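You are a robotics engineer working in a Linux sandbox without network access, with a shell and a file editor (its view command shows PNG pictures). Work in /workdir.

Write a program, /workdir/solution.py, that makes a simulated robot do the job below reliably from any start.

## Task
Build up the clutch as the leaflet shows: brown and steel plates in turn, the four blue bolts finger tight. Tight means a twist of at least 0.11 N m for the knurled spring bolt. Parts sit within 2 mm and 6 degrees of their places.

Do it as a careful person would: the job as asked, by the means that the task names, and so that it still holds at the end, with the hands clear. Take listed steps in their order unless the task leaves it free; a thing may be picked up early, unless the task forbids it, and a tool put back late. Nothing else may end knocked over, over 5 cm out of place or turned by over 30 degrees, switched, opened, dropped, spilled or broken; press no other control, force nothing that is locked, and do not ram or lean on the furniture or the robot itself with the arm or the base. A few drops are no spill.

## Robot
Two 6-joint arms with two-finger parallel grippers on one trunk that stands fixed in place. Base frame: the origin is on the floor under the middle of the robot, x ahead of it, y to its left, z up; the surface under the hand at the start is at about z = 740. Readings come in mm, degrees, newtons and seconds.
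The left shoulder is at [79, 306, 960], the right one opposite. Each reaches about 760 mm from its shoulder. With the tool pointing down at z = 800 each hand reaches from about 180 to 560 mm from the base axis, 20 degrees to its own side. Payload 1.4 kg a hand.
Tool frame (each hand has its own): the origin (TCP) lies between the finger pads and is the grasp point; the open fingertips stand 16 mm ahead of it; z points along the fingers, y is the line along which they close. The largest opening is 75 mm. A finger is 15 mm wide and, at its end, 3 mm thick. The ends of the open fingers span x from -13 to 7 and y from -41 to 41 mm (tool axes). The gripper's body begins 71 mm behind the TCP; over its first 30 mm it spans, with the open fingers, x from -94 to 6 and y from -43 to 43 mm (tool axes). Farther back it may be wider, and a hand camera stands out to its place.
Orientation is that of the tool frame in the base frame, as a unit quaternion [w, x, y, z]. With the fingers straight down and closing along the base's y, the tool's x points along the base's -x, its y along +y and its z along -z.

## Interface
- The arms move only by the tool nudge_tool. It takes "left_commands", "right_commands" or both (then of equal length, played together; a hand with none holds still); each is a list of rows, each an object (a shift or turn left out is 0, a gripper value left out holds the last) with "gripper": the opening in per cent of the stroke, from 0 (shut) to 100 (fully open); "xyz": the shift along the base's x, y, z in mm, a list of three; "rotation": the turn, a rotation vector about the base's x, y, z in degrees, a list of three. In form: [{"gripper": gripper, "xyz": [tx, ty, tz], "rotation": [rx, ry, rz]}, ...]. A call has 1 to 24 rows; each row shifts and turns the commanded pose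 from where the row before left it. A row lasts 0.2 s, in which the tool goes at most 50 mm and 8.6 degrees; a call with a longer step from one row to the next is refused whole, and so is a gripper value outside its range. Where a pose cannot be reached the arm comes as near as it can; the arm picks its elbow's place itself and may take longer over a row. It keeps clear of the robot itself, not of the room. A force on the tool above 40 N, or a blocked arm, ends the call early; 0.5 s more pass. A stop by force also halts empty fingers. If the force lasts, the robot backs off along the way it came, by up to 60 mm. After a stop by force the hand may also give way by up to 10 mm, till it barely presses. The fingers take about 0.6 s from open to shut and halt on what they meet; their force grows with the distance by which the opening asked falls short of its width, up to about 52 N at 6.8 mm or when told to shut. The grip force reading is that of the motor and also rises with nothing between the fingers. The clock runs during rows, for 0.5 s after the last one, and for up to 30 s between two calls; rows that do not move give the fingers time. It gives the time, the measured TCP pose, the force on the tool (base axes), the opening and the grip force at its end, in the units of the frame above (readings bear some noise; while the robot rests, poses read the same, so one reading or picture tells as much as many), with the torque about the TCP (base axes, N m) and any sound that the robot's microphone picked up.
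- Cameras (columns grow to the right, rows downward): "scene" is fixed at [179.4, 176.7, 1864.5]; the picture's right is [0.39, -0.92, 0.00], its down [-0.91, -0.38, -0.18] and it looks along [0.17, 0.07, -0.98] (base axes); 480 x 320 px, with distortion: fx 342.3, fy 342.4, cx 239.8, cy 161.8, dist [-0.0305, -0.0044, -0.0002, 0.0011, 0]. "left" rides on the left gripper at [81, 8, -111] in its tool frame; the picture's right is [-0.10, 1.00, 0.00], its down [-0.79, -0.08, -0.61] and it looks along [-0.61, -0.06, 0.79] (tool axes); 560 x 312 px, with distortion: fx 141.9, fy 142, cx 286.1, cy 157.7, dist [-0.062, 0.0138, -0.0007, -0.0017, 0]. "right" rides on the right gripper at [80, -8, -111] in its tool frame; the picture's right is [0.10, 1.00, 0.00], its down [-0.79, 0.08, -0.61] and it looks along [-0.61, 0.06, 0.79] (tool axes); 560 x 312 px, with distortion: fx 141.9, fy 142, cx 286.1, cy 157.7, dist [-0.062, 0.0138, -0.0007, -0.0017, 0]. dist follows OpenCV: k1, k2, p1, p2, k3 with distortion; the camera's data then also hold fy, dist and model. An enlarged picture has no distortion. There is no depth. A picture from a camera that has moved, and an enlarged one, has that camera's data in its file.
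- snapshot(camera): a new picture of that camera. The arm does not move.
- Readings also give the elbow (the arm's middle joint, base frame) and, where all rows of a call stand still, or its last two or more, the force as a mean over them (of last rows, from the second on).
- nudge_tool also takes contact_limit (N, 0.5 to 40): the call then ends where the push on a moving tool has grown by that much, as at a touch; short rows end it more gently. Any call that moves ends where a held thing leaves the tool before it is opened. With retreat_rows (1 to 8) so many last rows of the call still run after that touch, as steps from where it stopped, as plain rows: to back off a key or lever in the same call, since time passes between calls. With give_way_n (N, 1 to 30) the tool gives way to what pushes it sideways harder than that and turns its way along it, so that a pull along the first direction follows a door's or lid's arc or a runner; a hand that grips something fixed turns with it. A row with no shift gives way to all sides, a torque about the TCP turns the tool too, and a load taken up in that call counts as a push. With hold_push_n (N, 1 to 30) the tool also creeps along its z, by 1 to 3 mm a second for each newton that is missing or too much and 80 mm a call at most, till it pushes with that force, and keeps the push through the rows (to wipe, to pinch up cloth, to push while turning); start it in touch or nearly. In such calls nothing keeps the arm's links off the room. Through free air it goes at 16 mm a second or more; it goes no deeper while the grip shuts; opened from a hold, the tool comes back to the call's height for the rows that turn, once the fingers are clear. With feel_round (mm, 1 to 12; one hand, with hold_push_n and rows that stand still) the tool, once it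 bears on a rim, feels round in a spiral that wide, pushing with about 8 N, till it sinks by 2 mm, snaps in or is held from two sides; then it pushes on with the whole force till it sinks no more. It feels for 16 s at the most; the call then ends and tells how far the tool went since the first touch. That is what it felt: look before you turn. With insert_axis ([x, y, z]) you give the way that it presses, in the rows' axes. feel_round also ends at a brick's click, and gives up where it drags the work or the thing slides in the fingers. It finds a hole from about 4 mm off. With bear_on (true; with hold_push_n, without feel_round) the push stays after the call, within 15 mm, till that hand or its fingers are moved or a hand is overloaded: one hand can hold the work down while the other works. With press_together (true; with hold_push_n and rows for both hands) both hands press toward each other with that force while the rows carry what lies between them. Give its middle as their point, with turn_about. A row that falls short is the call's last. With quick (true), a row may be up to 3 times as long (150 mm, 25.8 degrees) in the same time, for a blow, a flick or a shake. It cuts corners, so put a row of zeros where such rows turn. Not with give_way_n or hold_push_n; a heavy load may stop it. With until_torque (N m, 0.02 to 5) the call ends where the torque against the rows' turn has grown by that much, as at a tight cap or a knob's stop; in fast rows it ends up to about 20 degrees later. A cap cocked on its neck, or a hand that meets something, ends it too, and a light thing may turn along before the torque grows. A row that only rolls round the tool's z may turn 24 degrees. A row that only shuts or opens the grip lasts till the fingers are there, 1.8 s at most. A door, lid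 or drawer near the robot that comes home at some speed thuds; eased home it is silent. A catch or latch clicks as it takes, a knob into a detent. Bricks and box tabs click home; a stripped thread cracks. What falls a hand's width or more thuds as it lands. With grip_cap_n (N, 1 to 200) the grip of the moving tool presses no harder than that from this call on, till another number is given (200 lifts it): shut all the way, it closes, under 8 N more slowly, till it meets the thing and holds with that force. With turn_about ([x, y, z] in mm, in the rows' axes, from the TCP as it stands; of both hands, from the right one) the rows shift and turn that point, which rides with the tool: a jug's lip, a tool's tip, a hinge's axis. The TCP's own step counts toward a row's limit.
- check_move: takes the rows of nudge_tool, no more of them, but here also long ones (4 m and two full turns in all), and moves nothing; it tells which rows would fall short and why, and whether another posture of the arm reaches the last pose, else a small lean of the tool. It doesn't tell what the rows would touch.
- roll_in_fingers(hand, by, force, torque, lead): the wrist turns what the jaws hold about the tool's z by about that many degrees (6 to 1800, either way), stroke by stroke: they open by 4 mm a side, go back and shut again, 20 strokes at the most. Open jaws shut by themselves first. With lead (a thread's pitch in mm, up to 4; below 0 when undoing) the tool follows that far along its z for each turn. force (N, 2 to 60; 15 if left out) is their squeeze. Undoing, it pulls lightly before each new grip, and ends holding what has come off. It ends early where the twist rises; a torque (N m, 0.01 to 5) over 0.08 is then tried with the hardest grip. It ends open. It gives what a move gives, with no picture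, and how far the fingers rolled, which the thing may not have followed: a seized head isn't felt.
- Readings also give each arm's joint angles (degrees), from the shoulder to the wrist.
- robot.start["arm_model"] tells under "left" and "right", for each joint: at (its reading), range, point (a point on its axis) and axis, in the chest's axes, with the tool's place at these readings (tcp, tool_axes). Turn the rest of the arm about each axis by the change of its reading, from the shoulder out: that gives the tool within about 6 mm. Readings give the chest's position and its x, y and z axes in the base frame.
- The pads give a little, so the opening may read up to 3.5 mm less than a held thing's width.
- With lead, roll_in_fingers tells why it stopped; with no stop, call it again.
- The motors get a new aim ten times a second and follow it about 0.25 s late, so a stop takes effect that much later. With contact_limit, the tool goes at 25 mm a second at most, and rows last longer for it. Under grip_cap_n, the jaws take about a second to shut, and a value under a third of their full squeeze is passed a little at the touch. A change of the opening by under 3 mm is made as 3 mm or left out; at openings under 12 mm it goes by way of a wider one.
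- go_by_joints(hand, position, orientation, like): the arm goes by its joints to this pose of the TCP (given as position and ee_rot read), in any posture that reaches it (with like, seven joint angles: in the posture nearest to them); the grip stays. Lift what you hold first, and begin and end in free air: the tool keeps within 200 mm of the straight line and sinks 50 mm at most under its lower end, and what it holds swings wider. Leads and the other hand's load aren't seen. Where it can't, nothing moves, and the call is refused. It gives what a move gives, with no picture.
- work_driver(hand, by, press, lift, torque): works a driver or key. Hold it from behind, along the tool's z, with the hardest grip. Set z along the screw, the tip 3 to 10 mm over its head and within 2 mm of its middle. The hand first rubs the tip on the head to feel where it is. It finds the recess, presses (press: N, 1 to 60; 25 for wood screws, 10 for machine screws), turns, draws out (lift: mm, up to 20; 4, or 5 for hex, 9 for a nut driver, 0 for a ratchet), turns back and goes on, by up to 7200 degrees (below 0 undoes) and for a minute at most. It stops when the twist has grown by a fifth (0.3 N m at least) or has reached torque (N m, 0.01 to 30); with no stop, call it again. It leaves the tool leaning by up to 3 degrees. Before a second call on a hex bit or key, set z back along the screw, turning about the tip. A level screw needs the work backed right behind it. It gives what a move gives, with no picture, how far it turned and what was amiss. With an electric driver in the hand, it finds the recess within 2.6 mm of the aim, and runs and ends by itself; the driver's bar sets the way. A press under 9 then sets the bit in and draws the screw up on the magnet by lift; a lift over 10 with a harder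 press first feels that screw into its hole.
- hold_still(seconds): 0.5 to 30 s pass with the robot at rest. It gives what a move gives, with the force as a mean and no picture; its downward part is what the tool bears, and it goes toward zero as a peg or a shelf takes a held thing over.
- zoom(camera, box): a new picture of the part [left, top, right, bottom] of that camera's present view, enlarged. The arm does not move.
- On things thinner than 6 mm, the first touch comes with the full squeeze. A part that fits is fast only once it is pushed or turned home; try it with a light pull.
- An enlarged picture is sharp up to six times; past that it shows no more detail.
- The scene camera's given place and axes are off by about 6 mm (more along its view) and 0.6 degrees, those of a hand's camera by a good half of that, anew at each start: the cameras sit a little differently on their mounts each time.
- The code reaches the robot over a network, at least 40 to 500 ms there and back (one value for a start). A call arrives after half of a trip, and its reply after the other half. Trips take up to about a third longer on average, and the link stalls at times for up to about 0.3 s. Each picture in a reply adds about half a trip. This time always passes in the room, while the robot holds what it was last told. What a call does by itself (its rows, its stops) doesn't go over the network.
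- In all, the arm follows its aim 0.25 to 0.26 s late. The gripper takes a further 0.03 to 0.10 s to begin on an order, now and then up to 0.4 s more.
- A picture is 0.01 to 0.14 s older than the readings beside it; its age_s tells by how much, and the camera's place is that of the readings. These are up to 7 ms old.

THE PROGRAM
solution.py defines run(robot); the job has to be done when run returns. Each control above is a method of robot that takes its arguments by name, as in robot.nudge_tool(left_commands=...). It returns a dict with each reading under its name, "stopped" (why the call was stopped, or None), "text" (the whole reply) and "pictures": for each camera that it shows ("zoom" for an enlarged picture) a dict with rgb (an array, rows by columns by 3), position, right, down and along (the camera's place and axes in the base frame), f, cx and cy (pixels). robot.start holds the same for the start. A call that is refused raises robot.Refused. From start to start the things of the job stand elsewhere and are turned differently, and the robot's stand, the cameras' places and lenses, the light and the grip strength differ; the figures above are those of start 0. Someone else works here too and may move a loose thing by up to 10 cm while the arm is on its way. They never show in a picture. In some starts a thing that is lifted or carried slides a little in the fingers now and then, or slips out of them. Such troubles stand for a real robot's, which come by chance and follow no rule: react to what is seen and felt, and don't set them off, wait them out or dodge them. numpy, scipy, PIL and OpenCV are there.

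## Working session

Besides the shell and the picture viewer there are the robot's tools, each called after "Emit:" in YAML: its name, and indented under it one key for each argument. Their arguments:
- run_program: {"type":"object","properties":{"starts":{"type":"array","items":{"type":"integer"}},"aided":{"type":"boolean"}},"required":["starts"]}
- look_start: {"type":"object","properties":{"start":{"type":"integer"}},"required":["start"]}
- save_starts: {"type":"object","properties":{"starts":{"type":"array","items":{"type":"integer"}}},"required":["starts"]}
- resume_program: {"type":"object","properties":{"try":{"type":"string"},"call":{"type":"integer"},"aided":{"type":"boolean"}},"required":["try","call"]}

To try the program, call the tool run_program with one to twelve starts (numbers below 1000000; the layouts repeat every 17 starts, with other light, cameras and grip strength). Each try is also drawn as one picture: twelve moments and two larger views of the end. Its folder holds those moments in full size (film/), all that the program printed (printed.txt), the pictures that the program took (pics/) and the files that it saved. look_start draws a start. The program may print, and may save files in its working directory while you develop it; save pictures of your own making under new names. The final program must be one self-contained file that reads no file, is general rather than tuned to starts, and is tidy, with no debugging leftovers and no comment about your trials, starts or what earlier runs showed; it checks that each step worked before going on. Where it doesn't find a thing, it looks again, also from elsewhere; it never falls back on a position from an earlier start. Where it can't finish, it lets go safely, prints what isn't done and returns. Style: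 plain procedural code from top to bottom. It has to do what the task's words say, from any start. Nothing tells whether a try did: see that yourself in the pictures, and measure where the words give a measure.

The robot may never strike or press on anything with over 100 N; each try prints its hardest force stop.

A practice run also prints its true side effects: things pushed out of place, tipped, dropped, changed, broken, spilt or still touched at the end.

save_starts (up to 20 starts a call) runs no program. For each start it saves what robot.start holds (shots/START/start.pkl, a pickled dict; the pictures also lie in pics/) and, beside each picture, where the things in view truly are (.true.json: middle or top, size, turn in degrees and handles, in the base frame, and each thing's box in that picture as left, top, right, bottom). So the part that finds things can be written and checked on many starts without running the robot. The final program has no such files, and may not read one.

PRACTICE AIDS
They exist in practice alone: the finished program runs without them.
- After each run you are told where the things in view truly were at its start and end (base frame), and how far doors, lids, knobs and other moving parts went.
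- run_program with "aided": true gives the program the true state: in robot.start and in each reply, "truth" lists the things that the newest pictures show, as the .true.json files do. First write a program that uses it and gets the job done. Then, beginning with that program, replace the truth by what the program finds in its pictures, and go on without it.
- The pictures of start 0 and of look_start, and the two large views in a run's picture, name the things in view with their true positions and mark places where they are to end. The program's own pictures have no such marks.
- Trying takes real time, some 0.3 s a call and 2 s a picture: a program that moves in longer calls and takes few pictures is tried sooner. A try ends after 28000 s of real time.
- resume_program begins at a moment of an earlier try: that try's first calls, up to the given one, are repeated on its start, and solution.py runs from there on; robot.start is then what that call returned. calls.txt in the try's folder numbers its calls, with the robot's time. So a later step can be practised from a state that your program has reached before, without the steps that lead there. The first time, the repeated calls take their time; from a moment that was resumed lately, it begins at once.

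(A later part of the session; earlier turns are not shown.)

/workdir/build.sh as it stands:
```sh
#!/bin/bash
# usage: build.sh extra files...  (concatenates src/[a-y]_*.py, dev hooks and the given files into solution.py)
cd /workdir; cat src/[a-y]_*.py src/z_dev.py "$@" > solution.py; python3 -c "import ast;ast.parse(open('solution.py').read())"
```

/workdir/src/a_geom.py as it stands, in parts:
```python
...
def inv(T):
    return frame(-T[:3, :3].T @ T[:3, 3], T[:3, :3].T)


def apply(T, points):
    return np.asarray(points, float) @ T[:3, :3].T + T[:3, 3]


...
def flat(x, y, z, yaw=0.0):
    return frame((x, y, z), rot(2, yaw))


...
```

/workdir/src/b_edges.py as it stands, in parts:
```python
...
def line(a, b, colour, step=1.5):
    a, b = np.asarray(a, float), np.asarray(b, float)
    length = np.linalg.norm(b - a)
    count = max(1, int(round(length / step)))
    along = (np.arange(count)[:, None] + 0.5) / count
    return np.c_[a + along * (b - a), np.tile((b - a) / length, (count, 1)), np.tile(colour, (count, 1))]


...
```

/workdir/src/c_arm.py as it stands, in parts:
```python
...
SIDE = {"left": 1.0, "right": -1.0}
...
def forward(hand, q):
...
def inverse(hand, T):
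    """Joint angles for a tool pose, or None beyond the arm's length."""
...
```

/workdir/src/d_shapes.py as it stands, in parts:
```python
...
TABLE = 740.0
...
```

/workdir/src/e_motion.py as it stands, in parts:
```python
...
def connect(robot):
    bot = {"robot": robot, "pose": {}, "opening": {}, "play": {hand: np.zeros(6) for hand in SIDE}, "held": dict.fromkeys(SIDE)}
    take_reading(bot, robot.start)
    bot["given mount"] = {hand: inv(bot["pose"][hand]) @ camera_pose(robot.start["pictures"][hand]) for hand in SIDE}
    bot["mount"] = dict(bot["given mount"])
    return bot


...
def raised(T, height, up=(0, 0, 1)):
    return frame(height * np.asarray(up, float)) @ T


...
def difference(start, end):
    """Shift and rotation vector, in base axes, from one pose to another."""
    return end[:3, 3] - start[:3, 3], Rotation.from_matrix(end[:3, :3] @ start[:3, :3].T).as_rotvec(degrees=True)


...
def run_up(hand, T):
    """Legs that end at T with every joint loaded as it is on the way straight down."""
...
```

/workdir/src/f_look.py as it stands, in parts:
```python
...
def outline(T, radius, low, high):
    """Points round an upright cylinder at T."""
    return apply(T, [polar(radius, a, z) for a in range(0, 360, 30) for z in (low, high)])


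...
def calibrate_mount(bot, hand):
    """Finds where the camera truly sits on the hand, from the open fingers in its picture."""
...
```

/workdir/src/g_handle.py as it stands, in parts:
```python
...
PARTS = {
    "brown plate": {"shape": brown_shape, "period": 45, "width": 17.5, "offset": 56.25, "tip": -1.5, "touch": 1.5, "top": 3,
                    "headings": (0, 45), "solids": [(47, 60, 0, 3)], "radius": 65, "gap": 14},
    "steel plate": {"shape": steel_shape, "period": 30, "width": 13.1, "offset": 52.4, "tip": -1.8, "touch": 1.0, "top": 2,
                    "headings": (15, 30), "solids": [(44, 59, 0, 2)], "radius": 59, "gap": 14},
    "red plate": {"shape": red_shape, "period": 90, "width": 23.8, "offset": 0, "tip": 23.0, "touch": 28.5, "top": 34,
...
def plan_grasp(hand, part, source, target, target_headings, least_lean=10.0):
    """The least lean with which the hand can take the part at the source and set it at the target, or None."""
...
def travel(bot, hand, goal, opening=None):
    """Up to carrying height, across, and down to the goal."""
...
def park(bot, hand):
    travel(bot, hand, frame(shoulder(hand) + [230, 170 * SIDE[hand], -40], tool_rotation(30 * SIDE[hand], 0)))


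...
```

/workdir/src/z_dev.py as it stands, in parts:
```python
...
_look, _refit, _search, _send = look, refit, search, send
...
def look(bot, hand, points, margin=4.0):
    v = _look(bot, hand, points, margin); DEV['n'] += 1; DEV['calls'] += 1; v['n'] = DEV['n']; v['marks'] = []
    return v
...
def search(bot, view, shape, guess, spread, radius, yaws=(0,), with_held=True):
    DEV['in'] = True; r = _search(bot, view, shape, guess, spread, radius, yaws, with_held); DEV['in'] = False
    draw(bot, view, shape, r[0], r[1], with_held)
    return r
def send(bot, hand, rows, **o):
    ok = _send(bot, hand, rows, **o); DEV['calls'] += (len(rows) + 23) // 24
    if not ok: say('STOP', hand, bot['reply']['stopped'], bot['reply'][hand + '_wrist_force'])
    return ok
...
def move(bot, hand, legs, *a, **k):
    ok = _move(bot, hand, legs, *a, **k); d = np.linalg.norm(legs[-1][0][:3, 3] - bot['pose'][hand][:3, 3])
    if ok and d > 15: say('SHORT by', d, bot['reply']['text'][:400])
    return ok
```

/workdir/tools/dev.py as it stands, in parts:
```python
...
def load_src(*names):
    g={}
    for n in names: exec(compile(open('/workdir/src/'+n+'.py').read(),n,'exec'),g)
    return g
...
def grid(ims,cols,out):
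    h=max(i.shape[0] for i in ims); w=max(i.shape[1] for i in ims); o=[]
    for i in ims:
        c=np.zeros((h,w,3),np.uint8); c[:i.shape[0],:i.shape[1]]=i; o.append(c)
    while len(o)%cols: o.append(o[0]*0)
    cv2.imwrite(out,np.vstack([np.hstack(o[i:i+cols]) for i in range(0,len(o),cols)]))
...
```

```bash
cd /workdir && cat src/f_look.py src/g_handle.py src/z_dev.py; cat /tmp/run1.py
```

```text
# ---------------------------------------------------------------- looking with the hand cameras

def look(bot, hand, points, margin=4.0):
    """An enlarged picture of the hand's camera that takes in these points."""
    lens = bot["robot"].start["pictures"][hand]
    seen = apply(inv(bot["pose"][hand] @ bot["mount"][hand]), points)
    seen = np.c_[np.clip(seen[:, :2] / np.maximum(seen[:, 2:], 20), -2, 2), np.ones(len(seen))]
    matrix = np.array([[lens["f"], 0, lens["cx"]], [0, lens["fy"], lens["cy"]], [0, 0, 1]], float)
    pixels = cv2.projectPoints(seen, np.zeros(3), np.zeros(3), matrix, np.array(lens["dist"], float))[0].reshape(-1, 2)
    size = np.array(lens["rgb"].shape[1::-1], float)
    low, high = pixels.min(0) - margin, pixels.max(0) + margin
    half = size / 2 * np.clip(((high - low) / size).max(), 1 / 6, 0.8)
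    middle = np.clip((low + high) / 2, half, size - half)
    box = [int(round(v)) for v in np.r_[middle - half, middle + half]]
    picture = bot["robot"].zoom(camera=hand, box=box)["pictures"]["zoom"]
    bot["pose"][hand] = camera_pose(picture) @ inv(bot["given mount"][hand])
    return {**make_view(picture), "hand": hand, "camera": bot["pose"][hand] @ bot["mount"][hand]}


def outline(T, radius, low, high):
    """Points round an upright cylinder at T."""
    return apply(T, [polar(radius, a, z) for a in range(0, 360, 30) for z in (low, high)])


def covering(bot, hand, with_held=True):
    """A test that tells which points (camera frame) are behind the fingers or behind what they hold."""
    mount, opening, held = bot["mount"][hand], bot["opening"][hand], bot["held"][hand]
    if held:
        opening = max(opening, held["part"]["width"])

    def hidden(points):
        points = apply(mount, points)
        toward = mount[:3, 3] - points
        length = np.linalg.norm(toward, axis=1)[:, None, None]
        reach = np.linspace(0, 1, 40)[None, :, None] * np.minimum(length - 2, 110) + np.maximum(2, length - 175)
        covered = in_fingers(points[:, None] + reach * toward[:, None] / length, opening, 0.7 if with_held or not held else 0.0).any(1)
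        if held and with_held:
            to_part = inv(held["pose"])
            for inner, outer, low, high in held["part"]["solids"]:
                covered |= behind_tube(apply(to_part, points), apply(to_part, mount[:3, 3]), outer + 0.7, low - 0.5, high + 0.5, inner - 0.7)
        return covered
    return hidden


def calibrate_mount(bot, hand):
    """Finds where the camera truly sits on the hand, from the open fingers in its picture."""
    given = bot["given mount"][hand]
    edges = finger_shape(bot["opening"][hand])
    view = look(bot, hand, apply(bot["pose"][hand], edges[:, :3]), 5)
    fits = []
    for depth in (0.97, 1.0, 1.03):
        start = inv(frame(given[:3, 3] * depth, given[:3, :3]))
        for _, T in shifted_poses(view, lambda eye: edges, start, 50, 1, 2.0):
            fits.append(fit_shape([view], lambda eye: edges, T, (5, 5, 5, 0.15, 0.15, 0.15), (10, 8, 6, 4, 3, 2, 2), inv(given)))
    T, share = max(fits, key=lambda fit: fit[1])[:2] if fits else (inv(given), 0.0)
    return inv(T), share


def refit(bot, view, shape, guess, spread, reaches=(8, 5, 3, 2, 2), with_held=True):
    """The shape's pose near the guess, and the share of its outline that was seen there."""
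    T, share, count, _ = fit_shape([view], shape, inv(view["camera"]) @ guess, spread, reaches,
                                   hidden=covering(bot, view["hand"], with_held))
    return view["camera"] @ T, share if count >= 25 else 0.0


def search(bot, view, shape, guess, spread, radius, yaws=(0,), with_held=True):
    """Like refit, for a shape that may be up to `radius` mm off the guess and turned by any of the yaws."""
    hidden = covering(bot, view["hand"], with_held)
    start = inv(view["camera"]) @ guess
    pixels = min(150, radius * view["f"] / max(start[2, 3], 50))
    found = []
    for yaw in yaws:
        for depth in (0.94, 1.0, 1.06) if radius > 8 else (1.0,):
            T = start @ flat(0, 0, 0, yaw)
            T[:3, 3] *= depth
            found += shifted_poses(view, shape, T, pixels, 2, 2.0, hidden)
    found.sort(key=lambda pair: -pair[0])
    fits = [refit(bot, view, shape, view["camera"] @ T, spread, (12, 9, 6, 5, 4, 3, 2, 2), with_held) for _, T in found[:4]]
    return max(fits, key=lambda fit: fit[1]) if fits else (guess, 0.0)


# ---------------------------------------------------------------- picking and placing
# width: between the fingers; offset: of the grip from the axis; tip: height of the fingertips in the part's frame;
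# touch: height where the pads bear; top: what the fingertips must clear; headings: (first, period) of the
# hand's heading against the part; solids: (inner radius, outer radius, low, high).

PARTS = {
    "brown plate": {"shape": brown_shape, "period": 45, "width": 17.5, "offset": 56.25, "tip": -1.5, "touch": 1.5, "top": 3,
                    "headings": (0, 45), "solids": [(47, 60, 0, 3)], "radius": 65, "gap": 14},
    "steel plate": {"shape": steel_shape, "period": 30, "width": 13.1, "offset": 52.4, "tip": -1.8, "touch": 1.0, "top": 2,
                    "headings": (15, 30), "solids": [(44, 59, 0, 2)], "radius": 59, "gap": 14},
    "red plate": {"shape": red_shape, "period": 90, "width": 23.8, "offset": 0, "tip": 23.0, "touch": 28.5, "top": 34,
                  "headings": (0, 5), "solids": [(0, 58, 0, 20), (0, 12, 20, 34)], "radius": 58, "gap": 16},
    "rod": {"shape": lambda eye: rod_shape(eye, 15.0), "held shape": rod_shape, "period": 0, "width": 8.0, "offset": 0, "tip": 24.0, "touch": 30.0, "top": 36,
            "headings": (0, 5), "solids": [(0, 4, 0, 36)], "radius": 4, "gap": 14},
    "pusher": {"shape": pusher_shape, "period": 0, "width": 11.6, "offset": 0, "tip": 12.5, "touch": 16.5, "top": 21,
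               "headings": (0, 5), "solids": [(0, 4, 0, 7), (0, 13, 7, 9), (0, 6, 9, 21)], "radius": 13, "gap": 14},
    "bearing": {"shape": bearing_shape, "period": 0, "width": 26.0, "offset": 0, "tip": -1.5, "touch": 1.0, "top": 2,
                "headings": (0, 5), "solids": [(6.3, 13, 0, 2)], "radius": 13, "gap": 12},
    "washer": {"shape": washer_shape, "period": 0, "width": 26.0, "offset": 0, "tip": -1.5, "touch": 0.7, "top": 1.5,
               "headings": (0, 5), "solids": [(6.3, 13, 0, 1.5)], "radius": 13, "gap": 12},
    "spring": {"shape": spring_shape, "period": 0, "width": 17.0, "offset": 0, "tip": 19.0, "touch": 25.0, "top": 30,
               "headings": (0, 5), "solids": [(0, 8.5, 0, 30)], "radius": 8.5, "gap": 14},
    "bolt": {"shape": bolt_shape, "period": 0, "width": 20.0, "offset": 0, "tip": 2.0, "touch": 6.0, "top": 11,
             "headings": (0, 5), "solids": [(0, 3, -14, 0), (0, 10, 0, 11)], "radius": 10, "gap": 12},
}
CARRY_HEIGHT = TABLE + 100.0


def grasp_pose(part, heading, lean, side=1):
    """The tool's pose in the part's frame, with the middle of the pads' level chord on the part."""
    R = tool_rotation(heading, lean)
    outward, up = R.T @ polar(1, heading), R[2]
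    corner = np.array([FINGER_FRONT, 0, FINGER_END])
    back = np.c_[[FINGER_FRONT] + FINGER_BACK[::-1], np.zeros(6), [FINGER_END] + FINGER_DEPTHS[::-1]] - corner
    rise = part["touch"] - part["tip"]
    middle = (np.interp(rise, back @ up, back @ outward) - rise * np.tan(np.radians(lean))) / 2
    return frame(polar(side * part["offset"], heading + 90, part["tip"]) - R @ (corner + middle * outward), R)


def reach_cost(hand, T):
    """How awkward a tool pose is, counting the lift from it; infinite if out of reach."""
    lifted = raised(T, max(30.0, CARRY_HEIGHT + 25 - T[2, 3]))
    if min(joint_margin(hand, T), joint_margin(hand, lifted)) < 4:
        return np.inf
    return abs(inverse(hand, T)[5]) + abs(inverse(hand, T)[4] - 90)


def easiest_heading(hand, part, pose, lean, side, headings, prefer=None):
    """The best (cost, heading in the pose's frame) of the hand for the part at this pose."""
    toward = bearing_of(pose[:3, 3], shoulder(hand)) - yaw_of(pose)
    first, period = headings
    options = np.arange(first + np.ceil((toward - 70 - first) / period) * period, toward + 70, period)
    return min((reach_cost(hand, pose @ grasp_pose(part, heading, lean, side)) + (prefer(heading + yaw_of(pose)) if prefer else 0), heading)
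               for heading in options)


def off_the_rails(heading):
    return 8 * max(0.0, abs(wrap(heading, 180)) - 25)


def plan_grasp(hand, part, source, target, target_headings, least_lean=10.0):
    """The least lean with which the hand can take the part at the source and set it at the target, or None."""
    for lean in np.arange(least_lean, 56, 2.0):
        plans = []
        for side in (1, -1) if part["offset"] else (1,):
            taking = easiest_heading(hand, part, source, lean, side, part["headings"], off_the_rails if part["offset"] else None)
            setting = easiest_heading(hand, part, target, lean, side, target_headings)
            plans.append((taking[0] + setting[0], side, taking[1], setting[1]))
        cost, side, taking, setting = min(plans)
        if cost < 150:
            return {"lean": lean, "grasp": grasp_pose(part, taking, lean, side), "turn": setting - taking}
    return None


def travel(bot, hand, goal, opening=None):
    """Up to carrying height, across, and down to the goal."""
    held = bot["held"][hand]
    height = CARRY_HEIGHT + 16 + (held["part"]["tip"] - min(solid[2] for solid in held["part"]["solids"]) if held else 0)
    here = bot["pose"][hand]
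    legs = [(raised(T, height - T[2, 3]), 36) for T in (here, goal) if T[2, 3] < height - 2]
    if np.linalg.norm((goal - here)[:2, 3]) < 25:
        legs = []
    return move(bot, hand, legs + run_up(hand, goal), opening, rest=2)


def park(bot, hand):
    travel(bot, hand, frame(shoulder(hand) + [230, 170 * SIDE[hand], -40], tool_rotation(30 * SIDE[hand], 0)))


def servo(bot, hand, sight, point, stages, angle=1.2):
    """Brings the hand over a goal in stages of (height, sideways tolerance), looking after each move.

    sight() gives the goal pose and the true upward direction, or None.  `point` (tool frame) is where the
    miss counts.  Returns the last sighting, or None if the goal was lost or not met."""
    stage = 0
    for attempt in range(16):
        seen = sight()
        if seen is None:
            return None
        goal, up = seen
        height, tolerance = stages[stage]
        here = bot["pose"][hand]
        miss = apply(raised(goal, height, up), point) - apply(here, point)
        aside, turn = np.linalg.norm(miss - up * (miss @ up)), np.linalg.norm(difference(here, goal)[1])
        say('   servo', stage, 'miss', rot(2, -heading_of(here)) @ miss, 'turn', rot(2, -heading_of(here)) @ difference(here, goal)[1])
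        slack = 1 + max(0, attempt - 6) * 0.12
        if aside < tolerance * slack and turn < angle * slack * (1 if stage == len(stages) - 1 else 2):
            if stage == len(stages) - 1:
                return goal, up
            stage += 1
            move(bot, hand, [(raised(goal, stages[stage][0], up), 4)], rest=2)
            continue
        entry = raised(goal, stages[0][0], up)
        lift = max(0.0, stages[0][0] - height + miss @ up)
        legs = [(raised(here, lift, up), 8)] if lift > 2 else []
        move(bot, hand, legs + run_up(hand, entry) + ([(raised(goal, height, up), 4)] if stage else []), rest=2)
    return None


def part_outline(part, pose, extra=0.0):
    return outline(pose, part["radius"] + extra, min(solid[2] for solid in part["solids"]) - extra / 2, part["top"] + extra / 2)


def pick(bot, hand, name, guess, target, target_headings):
    part = PARTS[name]
    plan = plan_grasp(hand, part, guess, target, target_headings)
    clear = part["top"] - part["tip"]
    travel(bot, hand, raised(guess @ plan["grasp"], clear + 30), part["width"] + part["gap"])
    view = look(bot, hand, part_outline(part, guess, 25))
    yaws = np.arange(0, part["period"], 5.0 if part["offset"] else 10.0) if part["period"] else (0,) if name != "spring" else (0, 90, 180, 270)
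    pose, share = search(bot, view, part["shape"], guess, (15, 15, 15, 4, 4, 6), 25, yaws)
    say('found', name, share, log6(inv(guess) @ pose))
    plan = plan_grasp(hand, part, pose, target, target_headings)
    say('plan', plan['lean'], heading_of(pose @ plan['grasp']), plan['turn'])
    move(bot, hand, run_up(hand, raised(pose @ plan["grasp"], clear + 8)), rest=2)
    state = {"pose": pose}

    def sight():
        view = look(bot, hand, part_outline(part, state["pose"], 7))
        state["pose"], share = search(bot, view, part["shape"], state["pose"], (5, 5, 5, 1.5, 1.5, 3), 7)
        say('   part', share)
        return (state["pose"] @ plan["grasp"], state["pose"][:3, 2]) if share > 0.4 else None

    seen = servo(bot, hand, sight, [0, 0, FINGER_END], [(clear + 8, 2.5), (2.0, 1.0)], 2.0)
    if seen is None:
        return None
    move(bot, hand, [(seen[0], 1.5)], rest=1)
    sight()
    before = inv(bot["pose"][hand]) @ state["pose"]
    say('at grasp', log6(plan['grasp'] @ before))
    set_grip(bot, hand, 0)
    say('grip', bot['opening'][hand], bot['reply'][hand + '_finger_force'])
    move(bot, hand, [(raised(bot["pose"][hand], 18, seen[1]), 4), (raised(bot["pose"][hand], 40, seen[1]), 12)])
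    bot["held"][hand] = {"part": part, "pose": before}
    share = check_held(bot, hand)
    say('in hand', share, log6(inv(before) @ bot["held"][hand]["pose"]), bot['opening'][hand])
    return plan


def check_held(bot, hand, view=None):
    held = bot["held"][hand]
    part = held["part"]
    guess = bot["pose"][hand] @ held["pose"]
    view = view or look(bot, hand, part_outline(part, guess, 5))
    guess = bot["pose"][hand] @ held["pose"]
    pose, share = search(bot, view, part.get("held shape", part["shape"]), guess, (2, 2, 2, 4, 4, 4), 4, with_held=False)
    held["pose"] = inv(bot["pose"][hand]) @ pose
    return share


# ---- development hooks (not part of the final program)
import time, pickle
DEV = {'n': 0, 't0': time.time(), 'calls': 0, 'views': [], 'keep': False}
_look, _refit, _search, _send = look, refit, search, send
def say(*a):
    print('[%4d c%d]' % (time.time() - DEV['t0'], DEV['calls']), *[np.round(x, 2).tolist() if isinstance(x, (np.ndarray, float)) else x for x in a], file=open('log.txt', 'a'))
def look(bot, hand, points, margin=4.0):
    v = _look(bot, hand, points, margin); DEV['n'] += 1; DEV['calls'] += 1; v['n'] = DEV['n']; v['marks'] = []
    return v
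def draw(bot, view, shape, W, share, with_held):
    T = inv(view['camera']) @ W; E = shape(inv(T)[:3, 3]); E = E[~covering(bot, view['hand'], with_held)(apply(T, E[:, :3]))]
    keep, px, n = edges_in_view(view, T, E)
    if 'im' not in view: view['im'] = cv2.resize(np.clip(view['image'], 0, 255).astype(np.uint8)[:, :, ::-1], None, fx=1.5, fy=1.5, interpolation=cv2.INTER_CUBIC); view['k'] = 0
    if len(keep):
        off, st = match_edges(view, px, n, E[keep, 6:], 2)
        for u, o, s in zip(px, off, st):
            cv2.circle(view['im'], tuple(np.round(((u + .5) * 1.5 - .5) * 8).astype(int)), 6, (0, 255, 0) if s > 0 and abs(o) < 1 else (0, 0, 255), -1, cv2.LINE_AA, 3)
    view['k'] += 1
    cv2.putText(view['im'], '%s %.2f' % (getattr(shape, '__name__', ''), share), (4, 18 + 18 * view['k']), 0, .5, (0, 255, 255), 1)
    cv2.imwrite('v%04d.jpg' % view['n'], view['im'], [1, 88])
def refit(bot, view, shape, guess, spread, reaches=(8, 5, 3, 2, 2), with_held=True):
    r = _refit(bot, view, shape, guess, spread, reaches, with_held)
    if not DEV.get('in'): draw(bot, view, shape, r[0], r[1], with_held)
    return r
def search(bot, view, shape, guess, spread, radius, yaws=(0,), with_held=True):
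    DEV['in'] = True; r = _search(bot, view, shape, guess, spread, radius, yaws, with_held); DEV['in'] = False
    draw(bot, view, shape, r[0], r[1], with_held)
    return r
def send(bot, hand, rows, **o):
    ok = _send(bot, hand, rows, **o); DEV['calls'] += (len(rows) + 23) // 24
    if not ok: say('STOP', hand, bot['reply']['stopped'], bot['reply'][hand + '_wrist_force'])
    return ok
def snap(bot, hand, name, points):
    v = look(bot, hand, points); cv2.imwrite(name + '.jpg', np.clip(v['image'], 0, 255).astype(np.uint8)[:, :, ::-1], [1, 92]); return v
_move = move
def move(bot, hand, legs, *a, **k):
    ok = _move(bot, hand, legs, *a, **k); d = np.linalg.norm(legs[-1][0][:3, 3] - bot['pose'][hand][:3, 3])
    if ok and d > 15: say('SHORT by', d, bot['reply']['text'][:400])
    return ok


def truth(bot, name):
    return [t for t in bot['robot'].start['truth'] if name in t['name']]

def see_basket(bot, hand, radius=7, shape=basket_shape):
    W = bot['basket'][hand]
    view = look(bot, hand, outline(W, 66 + radius, 45, 66))
    W, share = search(bot, view, shape, W, (8, 8, 8, 3, 3, 3), radius)
    if share > 0.4: bot['basket'][hand] = W
    return share, view

def place_plate(bot, hand, plan, height):
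    held = bot['held'][hand]; part = held['part']
    def goal():
        W = bot['basket'][hand]
        yaw = round(plan['turn'] / part['period']) * part['period']
        return W @ flat(0, 0, height, yaw) @ inv(held['pose']), W[:3, 2]
    travel(bot, hand, raised(goal()[0], 35))
    say('basket', see_basket(bot, hand, 25)[0])
    move(bot, hand, run_up(hand, raised(goal()[0], 10)), rest=2)
    def sight():
        share, view = see_basket(bot, hand)
        before = held['pose']; s2 = check_held(bot, hand, view)
        say('   basket', share, 'held', s2, log6(inv(before) @ held['pose']))
        return goal() if share > 0.4 else None
    seen = servo(bot, hand, sight, held['pose'][:3, 3], [(10, 1.2)], 1.0)
    move(bot, hand, [(seen[0], 2.5)]); sight()
    say('release at', log6(inv(bot['basket'][hand]) @ bot['pose'][hand] @ held['pose']), bot['reply'][hand + '_wrist_force'])
    set_grip(bot, hand, part['width'] + 4); bot['held'][hand] = None
    move(bot, hand, [(raised(bot['pose'][hand], 40), 10)], rest=2)
    share, view = see_basket(bot, hand, 12)

def run(robot):
    bot = connect(robot)
    if isinstance(robot.start['truth'], dict): robot.start['truth'] = robot.start['truth']['things']
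    b = truth(bot, 'basket')[0]; bot['basket'] = {h: flat(*b['centre'][:2], TABLE, b['yaw'] + 90) for h in SIDE}
    bot['mount']['left'], share = calibrate_mount(bot, 'left'); say('mount', share, log6(inv(bot['given mount']['left']) @ bot['mount']['left']))
    park(bot, 'right')
    key = lambda t: np.hypot(t['centre'][0] - 60, t['centre'][1] - 300)
    browns, steels = sorted(truth(bot, 'brown'), key=key), sorted(truth(bot, 'steel'), key=key)
    for name, t in (('brown plate', browns[0]), ('steel plate', steels[0]), ('brown plate', browns[1])):
        plan = pick(bot, 'left', name, flat(*t['centre'][:2], 751), bot['basket']['left'] @ flat(0, 0, 52), PARTS[name]['headings'])
        place_plate(bot, 'left', plan, 52.5)
```

```bash
cd /workdir && ls runs runs/011_start0 | head -80; ls pics start0/pics; cat tools/dev.py | head -80; python3 -c "
import json
t=json.load(open([f for f in __import__('glob').glob('shots/0/**/*scene*.true.json',recursive=True)][0]))
print(json.dumps(t)[:3000])"
```

```text
runs:
002_start1
003_start7
004_start6
005_start6
006_start6
007_start6
008_start0
009_start2
010_start0
011_start0
011_start16
011_start4
012_start0
012_start4
012_start7
012_start9

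runs/011_start0:
calls.txt
film
film.png
pics
printed.txt
solution.py
v0002.jpg
v0003.jpg
v0004.jpg
v0005.jpg
v0006.jpg
v0007.jpg
v0008.jpg
v0009.jpg
v0010.jpg
v0011.jpg
v0012.jpg
v0013.jpg
v0014.jpg
v0015.jpg
v0016.jpg
v0017.jpg
v0018.jpg
v0019.jpg
v0020.jpg
v0021.jpg
v0022.jpg
v0023.jpg
v0024.jpg
v0025.jpg
v0026.jpg
v0027.jpg
v0028.jpg
v0029.jpg
v0030.jpg
v0031.jpg
v0032.jpg
v0033.jpg
v0034.jpg
v0035.jpg
v0036.jpg
v0037.jpg
pics:

start0/pics:
000_left.json
000_left.png
000_right.json
000_right.png
000_scene.json
000_scene.png
import sys,pickle,numpy as np,cv2,glob,os
from scipy.spatial.transform import Rotation
def load_src(*names):
    g={}
    for n in names: exec(compile(open('/workdir/src/'+n+'.py').read(),n,'exec'),g)
    return g
def cam_of(p):
    T=np.eye(4); R=np.array([p['right'],p['down'],p['along']]).T
    T[:3,:3]=Rotation.from_matrix(R).as_matrix(); T[:3,3]=p['position']; return T
def rectify(p,T_obj_in_cam,z,half,res=0.2,c=(0,0)):
    a=np.arange(-half,half,res); X,Y=np.meshgrid(a+c[0],-a+c[1])
    P=np.stack([X,Y,X*0+z],-1)@T_obj_in_cam[:3,:3].T+T_obj_in_cam[:3,3]
    u=(P[...,0]/P[...,2]*p['f']+p['cx']).astype('f4'); v=(P[...,1]/P[...,2]*p['f']+p['cy']).astype('f4')
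    return cv2.remap(np.ascontiguousarray(p['rgb'][:,:,::-1]),u,v,cv2.INTER_CUBIC)
def grid(ims,cols,out):
    h=max(i.shape[0] for i in ims); w=max(i.shape[1] for i in ims); o=[]
    for i in ims:
        c=np.zeros((h,w,3),np.uint8); c[:i.shape[0],:i.shape[1]]=i; o.append(c)
    while len(o)%cols: o.append(o[0]*0)
    cv2.imwrite(out,np.vstack([np.hstack(o[i:i+cols]) for i in range(0,len(o),cols)]))
def overlay(G,p,T,edges,sc=2,reach=2,crop=None):
    v=G['make_view'](p); im=cv2.resize(np.ascontiguousarray(p['rgb'][:,:,::-1]),None,fx=sc,fy=sc,interpolation=cv2.INTER_CUBIC)
    keep,px,n=G['edges_in_view'](v,T,edges)
    if len(keep):
        off,st=G['match_edges'](v,px,n,edges[keep,6:],reach)
        for u,o,s in zip(px,off,st):
            c=(0,255,0) if s>0 and abs(o)<1 else (0,0,255)
            cv2.circle(im,tuple(np.round(((u+.5)*sc-.5)*8).astype(int)),8,c,-1,cv2.LINE_AA,3)
    return im
def calibrate(G,items,shape,D,free,reaches=(5,4,3,2,2,2),spread=(30,30,30,10,10,10),fixed_pose=None):
    """items: list of [views,T]; joint fit of dims and poses"""
    inv,apply,exp6=G['inv'],G['apply'],G['exp6']
    for reach in reaches:
        n=len(free); H=np.zeros((n+6*len(items),)*2); b=np.zeros(len(H)); rs=[]
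        for i,it in enumerate(items):
            views,T=it[0],it[1]; eye=inv(T)[:3,3]; E=shape(eye,D)
            dE=[]
            for k in free:
                for h in(1e-4,-1e-4,1e-6):
                    E2=shape(eye,{**D,k:D[k]+h})
                    if E2.shape==E.shape: dE.append((E2[:,:3]-E[:,:3])/h); break
                else: dE.append(E[:,:3]*0)
            for v in views:
                keep,px,nn=G['edges_in_view'](v,T,E)
                if len(keep)<3: continue
                rows,off,st=G['edge_equations']([v],T,E,reach)
                J=np.c_[np.array([(rows[:,:3]*d[keep]).sum(1) for d in dE]).reshape(n,len(keep)).T,rows]
                w=np.minimum(st/0.03,1)*np.maximum(0,1-(off/(max(1.3,reach*0.9)))**2)**2
                idx=list(range(n))+list(range(n+6*i,n+6*i+6))
                H[np.ix_(idx,idx)]+=J.T@(J*w[:,None]); b[idx]+=J.T@(w*off); rs+=list(np.where(st>0,off,9))
        H+=np.diag(np.r_[np.ones(n)*0.3,np.tile(1/np.array(spread,float)**2,len(items))])
        x=np.linalg.solve(H,b)
        for k,d in zip(free,x): D[k]+=d
        for i,it in enumerate(items): it[1]=it[1]@exp6(x[n+6*i:n+6*i+6])
    rs=np.array(rs); sd=np.sqrt(np.diag(np.linalg.inv(H)))[:n]*0.5
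    print('inl %.2f rms %.2f'%((abs(rs)<1).mean(),rs[abs(rs)<1.5].std()),' '.join('%s=%.2f(%.2f)'%(k,D[k],s) for k,s in zip(free,sd)))
def tool(d,h):
    q=d[h+'_ee_rot']; T=np.eye(4); T[:3,3]=d[h+'_position']; T[:3,:3]=Rotation.from_quat([q[1],q[2],q[3],q[0]]).as_matrix(); return T
np.set_printoptions(linewidth=200,suppress=True)
{"time_s": 0.0, "things": [{"name": "clutch basket on its stand", "centre": [499.0, 291.0, 773.0], "size": [160.0, 160.0, 66.0], "yaw": -92.0, "tilt": 0, "foot_top_z": [740.0, 806.0], "box": [221, 98, 269, 144]}, {"name": "brown friction plate", "centre": [469.0, 674.0, 752.0], "size": [130.0, 130.0, 3.0], "yaw": -68.0, "tilt": 0, "foot_top_z": [751.0, 754.0], "box": [120, 69, 157, 105]}, {"name": "steel drive plate", "centre": [477.0, 47.0, 752.0], "size": [118.0, 118.0, 2.0], "yaw": -90.0, "tilt": 0, "foot_top_z": [751.0, 753.0], "box": [293, 137, 329, 172]}, {"name": "brown friction plate", "centre": [468.0, 520.0, 752.0], "size": [130.0, 130.0, 3.0], "yaw": -68.0, "tilt": 0, "foot_top_z": [751.0, 754.0], "box": [185, 88, 199, 109]}, {"name": "steel drive plate", "centre": [323.0, 47.0, 752.0], "size": [118.0, 118.0, 2.0], "yaw": -90.0, "tilt": 0, "foot_top_z": [751.0, 753.0], "box": [276, 178, 312, 215]}, {"name": "brown friction plate", "centre": [315.0, 675.0, 752.0], "size": [130.0, 130.0, 3.0], "yaw": -68.0, "tilt": 0, "foot_top_z": [751.0, 754.0], "box": [100, 108, 139, 145]}, {"name": "steel drive plate", "centre": [323.0, -107.0, 752.0], "size": [118.0, 118.0, 2.0], "yaw": -90.0, "tilt": 0, "foot_top_z": [751.0, 753.0], "box": [321, 211, 356, 234]}, {"name": "brown friction plate", "centre": [314.0, 521.0, 752.0], "size": [130.0, 130.0, 3.0], "yaw": -68.0, "tilt": 0, "foot_top_z": [751.0, 754.0], "box": [171, 143, 180, 158]}, {"name":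 "clutch push rod", "centre": [271.0, 372.0, 762.0], "size": [8.0, 8.0, 36.0], "yaw": -97.0, "tilt": 0, "foot_top_z": [744.0, 780.0]}, {"name": "clutch pusher", "centre": [264.0, 321.0, 754.0], "size": [26.0, 26.0, 21.0], "yaw": -97.0, "tilt": 0, "foot_top_z": [744.0, 765.0], "box": [206, 177, 213, 185]}, {"name": "needle thrust bearing", "centre": [258.0, 269.0, 752.0], "size": [26.0, 26.0, 2.0], "yaw": -97.0, "tilt": 0, "foot_top_z": [751.0, 753.0], "box": [219, 185, 227, 193]}, {"name": "thrust washer", "centre": [251.0, 217.0, 752.0], "size": [26.0, 26.0, 2.0], "yaw": -97.0, "tilt": 0, "foot_top_z": [751.0, 752.0], "box": [233, 193, 241, 201]}, {"name": "red pressure plate", "centre": [477.0, -107.0, 761.0], "size": [116.0, 116.0, 34.0], "yaw": -90.0, "tilt": 0, "foot_top_z": [744.0, 778.0], "box": [339, 153, 374, 183]}, {"name": "clutch spring", "centre": [358.0, 361.0, 759.0], "size": [17.0, 17.0, 30.0], "yaw": -97.0, "tilt": 0, "foot_top_z": [744.0, 774.0], "box": [206, 147, 212, 153]}, {"name": "clutch spring", "centre": [352.0, 310.0, 759.0], "size": [17.0, 17.0, 30.0], "yaw": -97.0, "tilt": 0, "foot_top_z": [744.0, 774.0], "box": [221, 154, 226, 161]}, {"name": "clutch spring", "centre": [345.0, 258.0, 759.0], "size": [17.0, 17.0, 30.0], "yaw": -97.0, "tilt": 0, "foot_top_z": [744.0, 774.0], "box": [234, 162, 239, 168]}]}
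```

View /workdir/start0/pics/000_scene.png

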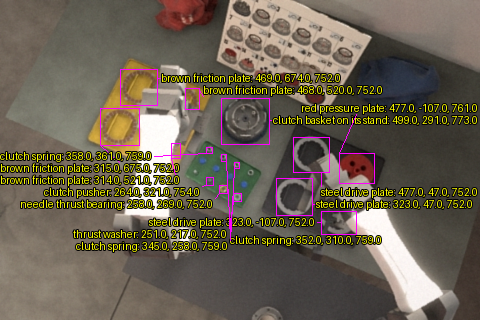

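```bash
cd /workdir && cat > /tmp/run3.py <<'EOF'

def truth(bot, name):
    return [t for t in bot['robot'].start['truth'] if name in t['name']]

def see_basket(bot, hand, radius=7, shape=basket_shape):
    W = bot['basket'][hand]
    view = look(bot, hand, outline(W, 66 + radius, 45, 66))
    W, share = search(bot, view, shape, W, (8, 8, 8, 3, 3, 3), radius) if radius > 3 else _refit(bot, view, shape, W, (8, 8, 8, 3, 3, 3))
    if share > 0.4: bot['basket'][hand] = W
    return share, view

def run(robot):
    bot = connect(robot); hand = 'left'
    if isinstance(robot.start['truth'], dict): robot.start['truth'] = robot.start['truth']['things']
    b = truth(bot, 'basket')[0]; bot['basket'] = {h: flat(*b['centre'][:2], TABLE, b['yaw'] + 90) for h in SIDE}
    bot['mount']['left'], share = calibrate_mount(bot, 'left')
    park(bot, 'right')
    W = bot['basket'][hand]; part = PARTS['rod']
    plan = plan_grasp(hand, part, W @ flat(0, 0, 40), W @ flat(0, 0, 40), (0, 5))
    G = W @ flat(0, 0, 62) @ plan['grasp']
    travel(bot, hand, raised(G, 15), 12)
    see_basket(bot, hand, 25)
    G = bot['basket'][hand] @ flat(0, 0, 58) @ plan['grasp']
    move(bot, hand, run_up(hand, G), rest=4)
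    see_basket(bot, hand, 12)
    data = []
    q0 = inverse(hand, bot['pose'][hand]); dq = np.zeros(6)
    for j, s in ((4, 0.16), (3, 0.14), (0, 0.06), (1, 0.08)):
        for d in [1] * 11 + [-1] * 16 + [1] * 11 + [-2] * 3:
            d = -d if j == 1 else d
            a = forward(hand, q0 + dq); dq[j] += s * d; sh, tu = difference(a, forward(hand, q0 + dq))
            send(bot, hand, [{'xyz': sh.round(4).tolist(), 'rotation': tu.round(5).tolist()}])
            share, view = see_basket(bot, hand, 3)
            data.append(dict(j=j, dq=dq.copy(), pose=bot['pose'][hand], W=bot['basket'][hand], share=share, t=bot['reply']['t']))
    pickle.dump(dict(data=data, q0=q0, lean=plan['lean']), open('data.pkl', 'wb'))
EOF
./build.sh /tmp/run3.py
```

```text
(no output)
```

Emit:
run_program:
  starts: [0,4,7]
  aided: true

```text
start 0: the program ran to its end; ended at 201 s after 334 calls; force stops 0; side effects: none; picture: runs/013_start0/film.png
truly, at the start (base frame, mm): clutch basket on its stand middle [499.0, 291.0, 773.0], turned -92.0 degrees; brown friction plate middle [469.0, 674.0, 752.0], turned -68.0 degrees; steel drive plate middle [477.0, 47.0, 752.0], turned -90.0 degrees; brown friction plate middle [468.0, 520.0, 752.0], turned -68.0 degrees; steel drive plate middle [323.0, 47.0, 752.0], turned -90.0 degrees; brown friction plate middle [315.0, 675.0, 752.0], turned -68.0 degrees; steel drive plate middle [323.0, -107.0, 752.0], turned -90.0 degrees; brown friction plate middle [314.0, 521.0, 752.0], turned -68.0 degrees; clutch push rod middle [271.0, 372.0, 762.0], turned -97.0 degrees; clutch pusher middle [264.0, 321.0, 754.0], turned -97.0 degrees; needle thrust bearing middle [258.0, 269.0, 752.0], turned -97.0 degrees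; thrust washer middle [251.0, 217.0, 752.0], turned -97.0 degrees; red pressure plate middle [477.0, -107.0, 761.0], turned -90.0 degrees; clutch spring middle [358.0, 361.0, 759.0], turned -97.0 degrees; clutch spring middle [352.0, 310.0, 759.0], turned -97.0 degrees; clutch spring middle [345.0, 258.0, 759.0], turned -97.0 degrees
truly, at the end (base frame, mm): clutch basket on its stand middle [499.0, 291.0, 773.0], turned -92.0 degrees; brown friction plate middle [469.0, 674.0, 752.0], turned -68.0 degrees; steel drive plate middle [477.0, 47.0, 752.0], turned -90.0 degrees; brown friction plate middle [468.0, 520.0, 752.0], turned -68.0 degrees; steel drive plate middle [323.0, 47.0, 752.0], turned -90.0 degrees; brown friction plate middle [315.0, 675.0, 752.0], turned -68.0 degrees; steel drive plate middle [323.0, -107.0, 752.0], turned -90.0 degrees; brown friction plate middle [314.0, 521.0, 752.0], turned -68.0 degrees; clutch pusher middle [264.0, 321.0, 754.0], turned -97.0 degrees; needle thrust bearing middle [258.0, 269.0, 752.0], turned -97.0 degrees; thrust washer middle [251.0, 217.0, 752.0], turned -97.0 degrees; red pressure plate middle [477.0, -107.0, 761.0], turned -90.0 degrees; clutch spring middle [358.0, 361.0, 759.0], turned -97.0 degrees; clutch spring middle [352.0, 310.0, 759.0], turned -97.0 degrees; clutch spring middle [345.0, 258.0, 759.0], turned -97.0 degrees; clutch spring middle [339.0, 206.0, 759.0], turned -97.0 degrees

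start 4: the program ran to its end; ended at 276 s after 334 calls; force stops 0; side effects: none; picture: runs/013_start4/film.png
truly, at the start (base frame, mm): clutch basket on its stand middle [669.0, 135.0, 773.0], turned 176.0 degrees; brown friction plate middle [625.0, 501.0, 752.0], turned -64.0 degrees; steel drive plate middle [616.0, -105.0, 752.0], turned -91.0 degrees; brown friction plate middle [634.0, 348.0, 752.0], turned -64.0 degrees; steel drive plate middle [462.0, -102.0, 752.0], turned -91.0 degrees; brown friction plate middle [471.0, 493.0, 752.0], turned -64.0 degrees; steel drive plate middle [459.0, -256.0, 752.0], turned -91.0 degrees; brown friction plate middle [480.0, 339.0, 752.0], turned -64.0 degrees; clutch pusher middle [404.0, 150.0, 754.0], turned -92.0 degrees; needle thrust bearing middle [403.0, 98.0, 752.0], turned -92.0 degrees; thrust washer middle [401.0, 46.0, 752.0], turned -92.0 degrees; red pressure plate middle [644.0, -257.0, 761.0], turned -114.0 degrees; clutch spring middle [624.0, 16.0, 755.0], turned -146.0 degrees; clutch spring middle [497.0, 198.0, 759.0], turned 24.0 degrees; clutch spring middle [540.0, 28.0, 755.0], turned 0.0 degrees; clutch spring middle [552.0, 116.0, 755.0], turned 41.0 degrees
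truly, at the end (base frame, mm): clutch basket on its stand middle [669.0, 135.0, 773.0], turned 176.0 degrees; brown friction plate middle [625.0, 501.0, 752.0], turned -64.0 degrees; steel drive plate middle [616.0, -105.0, 752.0], turned -91.0 degrees; brown friction plate middle [634.0, 348.0, 752.0], turned -64.0 degrees; steel drive plate middle [462.0, -102.0, 752.0], turned -91.0 degrees; brown friction plate middle [471.0, 493.0, 752.0], turned -64.0 degrees; steel drive plate middle [459.0, -256.0, 752.0], turned -91.0 degrees; brown friction plate middle [480.0, 339.0, 752.0], turned -64.0 degrees; clutch pusher middle [404.0, 150.0, 754.0], turned -92.0 degrees; needle thrust bearing middle [403.0, 98.0, 752.0], turned -92.0 degrees; thrust washer middle [401.0, 46.0, 752.0], turned -92.0 degrees; red pressure plate middle [644.0, -257.0, 761.0], turned -114.0 degrees; clutch spring middle [624.0, 16.0, 755.0], turned -146.0 degrees; clutch spring middle [497.0, 198.0, 759.0], turned 24.0 degrees; clutch spring middle [540.0, 28.0, 755.0], turned 0.0 degrees; clutch spring middle [552.0, 116.0, 755.0], turned 41.0 degrees

start 7: the program ran to its end; ended at 259 s after 334 calls; force stops 0; side effects: none; picture: runs/013_start7/film.png
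truly, at the start (base frame, mm): clutch basket on its stand middle [548.0, 131.0, 773.0], turned -82.0 degrees; brown friction plate middle [512.0, 496.0, 752.0], turned -70.0 degrees; steel drive plate middle [527.0, -103.0, 752.0], turned -90.0 degrees; brown friction plate middle [506.0, 342.0, 752.0], turned -70.0 degrees; steel drive plate middle [373.0, -103.0, 752.0], turned -90.0 degrees; brown friction plate middle [358.0, 502.0, 752.0], turned -70.0 degrees; steel drive plate middle [373.0, -257.0, 752.0], turned -90.0 degrees; brown friction plate middle [352.0, 348.0, 752.0], turned -70.0 degrees; clutch push rod middle [319.0, 197.0, 762.0], turned -89.0 degrees; clutch pusher middle [320.0, 145.0, 754.0], turned -89.0 degrees; needle thrust bearing middle [321.0, 93.0, 752.0], turned -89.0 degrees; thrust washer middle [322.0, 41.0, 752.0], turned -89.0 degrees; red pressure plate middle [517.0, -244.0, 761.0], turned 14.0 degrees; clutch spring middle [407.0, 199.0, 759.0], turned -89.0 degrees; clutch spring middle [408.0, 147.0, 759.0], turned -89.0 degrees; clutch spring middle [399.0, 75.0, 759.0], turned 157.0 degrees
truly, at the end (base frame, mm): clutch basket on its stand middle [548.0, 131.0, 773.0], turned -82.0 degrees; brown friction plate middle [512.0, 496.0, 752.0], turned -70.0 degrees; steel drive plate middle [527.0, -103.0, 752.0], turned -90.0 degrees; brown friction plate middle [506.0, 342.0, 752.0], turned -70.0 degrees; steel drive plate middle [373.0, -103.0, 752.0], turned -90.0 degrees; brown friction plate middle [358.0, 502.0, 752.0], turned -70.0 degrees; steel drive plate middle [373.0, -257.0, 752.0], turned -90.0 degrees; brown friction plate middle [352.0, 348.0, 752.0], turned -70.0 degrees; clutch push rod middle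 [319.0, 197.0, 762.0], turned -89.0 degrees; clutch pusher middle [320.0, 145.0, 754.0], turned -89.0 degrees; needle thrust bearing middle [321.0, 93.0, 752.0], turned -89.0 degrees; thrust washer middle [322.0, 41.0, 752.0], turned -89.0 degrees; red pressure plate middle [517.0, -244.0, 761.0], turned 14.0 degrees; clutch spring middle [407.0, 199.0, 759.0], turned -89.0 degrees; clutch spring middle [408.0, 147.0, 759.0], turned -89.0 degrees; clutch spring middle [399.0, 75.0, 759.0], turned 157.0 degrees
```

```bash
cd /workdir && cat > tools/plot.py <<'EOF'
import numpy as np, cv2
COL=[(0,0,220),(0,150,0),(220,0,0),(0,140,200),(160,0,160),(120,120,0),(0,0,0)]
def plot(series,title='',w=420,h=300,xlim=None,ylim=None):
    im=np.full((h,w,3),255,np.uint8)
    X=np.concatenate([np.asarray(s[0],float) for s in series]); Y=np.concatenate([np.asarray(s[1],float) for s in series])
    x0,x1=xlim or (X.min(),X.max()); y0,y1=ylim or (Y.min(),Y.max()); x1+=1e-9; y1+=1e-9
    f=lambda x,y:(int(35+(x-x0)/(x1-x0)*(w-45)),int(h-20-(y-y0)/(y1-y0)*(h-42)))
    def ticks(a,b):
        s=10**np.floor(np.log10((b-a)/1.5)); s*= 1 if (b-a)/s<9 else 2
        s/= 2 if (b-a)/s<4 else 1
        return np.arange(np.ceil(a/s)*s,b+1e-9,s)
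    for t in ticks(x0,x1): cv2.line(im,f(t,y0),f(t,y1),(225,)*3); cv2.putText(im,'%g'%round(t,4),(f(t,y0)[0]-8,h-6),0,.35,(0,0,0))
    for t in ticks(y0,y1): cv2.line(im,f(x0,t),f(x1,t),(225,)*3); cv2.putText(im,'%g'%round(t,4),(1,f(x0,t)[1]+3),0,.35,(0,0,0))
    for s,c in zip(series,COL*3):
        P=[f(x,y) for x,y in zip(s[0],s[1])]
        if len(s)<3 or s[2]!='.':
            for a,b in zip(P,P[1:]): cv2.line(im,a,b,c,1,cv2.LINE_AA)
        for a in P: cv2.circle(im,a,2,c,-1)
    cv2.putText(im,title,(35,14),0,.42,(0,0,0),1,cv2.LINE_AA); return im
EOF
cat > /tmp/h4.py <<'EOF'
import sys; sys.path.insert(0,'/workdir/tools'); from dev import *; from plot import plot
G=load_src('a_geom','b_edges','c_arm'); globals().update(G)
ims=[]
for s in (0,4,7):
    D=pickle.load(open(f'/workdir/runs/013_start{s}/data.pkl','rb')); d=D['data']; q0=D['q0']
    print(s,'lean',D['lean'],q0.round(1),'share',np.mean([x['share'] for x in d]).round(2), 'dt',np.diff([x['t'] for x in d]).mean())
    W0=d[0]['W']
    for j in (4,3,0,1):
        e=[x for x in d if x['j']==j]
        tip=lambda T:apply(T,[0,0,30.])
        dqq=np.zeros(6); dqq[j]=.1; ax=(tip(forward('left',q0+dqq))-tip(forward('left',q0)))/.1; L=np.linalg.norm(ax); ax/=L
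        cmd=np.array([x['dq'][j]*L for x in e]); rd=np.array([tip(x['pose']) for x in e]); tr=np.array([tip(W0@inv(x['W'])@x['pose']) for x in e])
        rd-=rd[0]; tr-=tr[0]
        ims.append(plot([(cmd,tr@ax),(cmd,rd@ax),(cmd,np.linalg.norm(tr-np.outer(tr@ax,ax),axis=1))],f'start {s} J{j+1} red true, green read, blue off-axis',w=380,h=290))
grid(ims,4,'/tmp/a.png')
EOF
python3 /tmp/h4.py
```

```text
0 lean 10.0 [ 0.8 46.  72.7 55.4 89.5  0.2] share 0.91 dt 1.1478527607361964
4 lean 40.0 [14.9 64.2 45.  31.8 90.1  2.7] share 0.95 dt 1.6018404907975459
7 lean 14.0 [19.1 59.2 48.  58.4 89.9  1.2] share 0.87 dt 1.501840490797546
```

View /tmp/a.png

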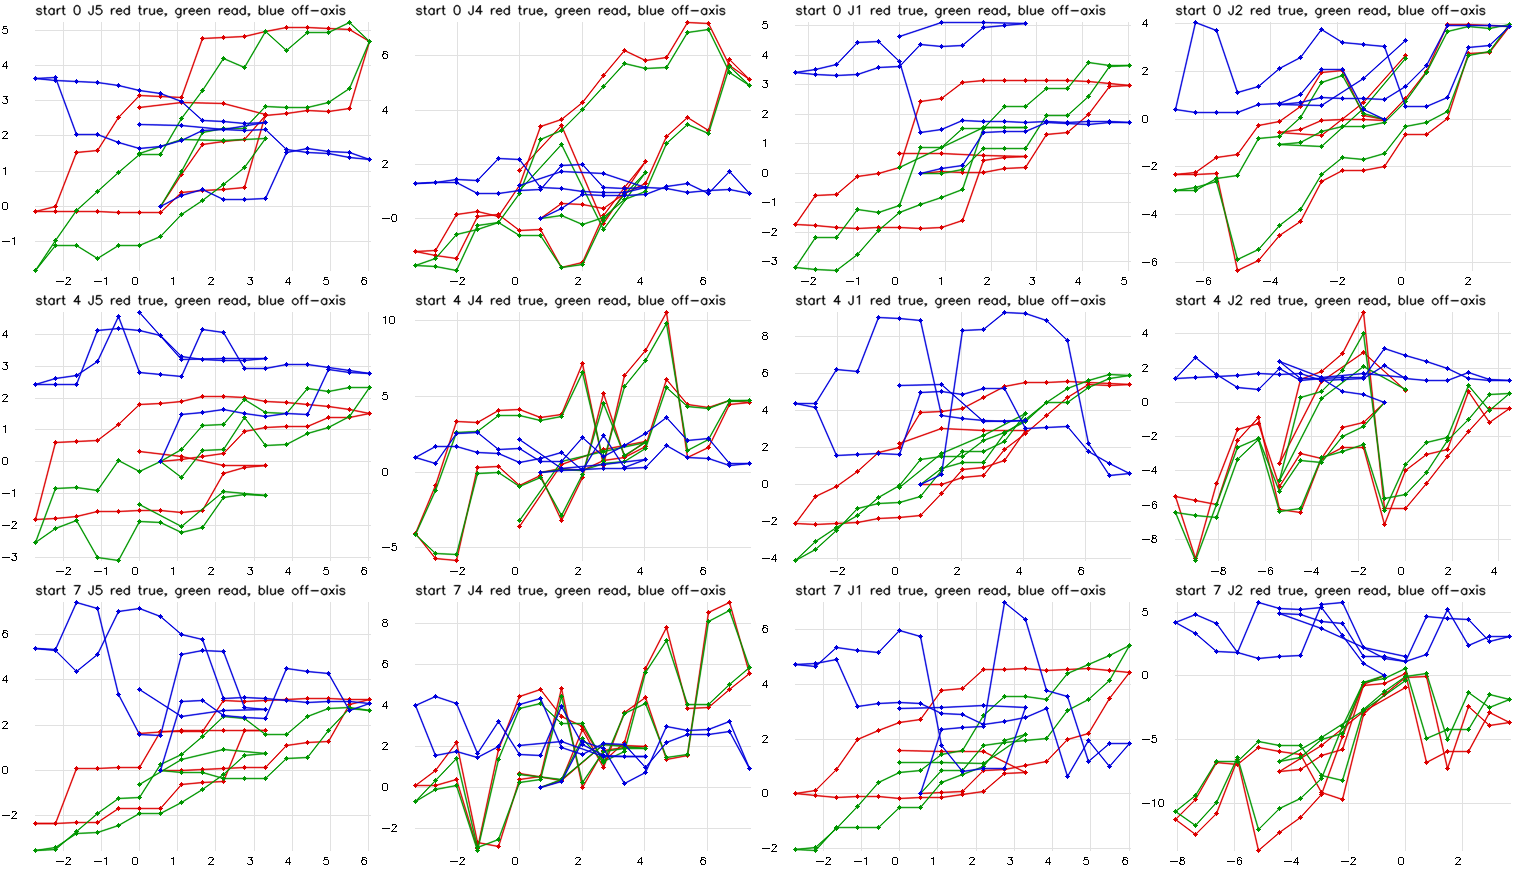

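```bash
cd /workdir && cat > /tmp/h5.py <<'EOF'
import sys; sys.path.insert(0,'/workdir/tools'); from dev import *; from plot import plot
G=load_src('a_geom','b_edges','c_arm'); globals().update(G)
ims=[]
for s in (0,4,7):
    D=pickle.load(open(f'/workdir/runs/013_start{s}/data.pkl','rb')); d=D['data']; q0=D['q0']
    q=np.array([inverse('left',x['pose'])-q0 for x in d]); dq=np.array([x['dq'] for x in d]); t=np.array([x['t'] for x in d])
    for j in range(5):
        ims.append(plot([(t,q[:,j]),(t,dq[:,j])],f'start {s} J{j+1} red read, green cmd',w=520,h=200))
ims=[ims[k*5+j] for j in range(5) for k in range(3)]
grid(ims,3,'/tmp/a.png')
EOF
python3 /tmp/h5.py; sed -n 20,26p runs/013_start4/calls.txt | cut -c1-400
```

```text
20 24.7 s zoom
21 25.9 s nudge_tool
22 26.3 s zoom
23 27.7 s nudge_tool
24 28.0 s zoom
25 29.2 s nudge_tool
26 29.5 s zoom
```

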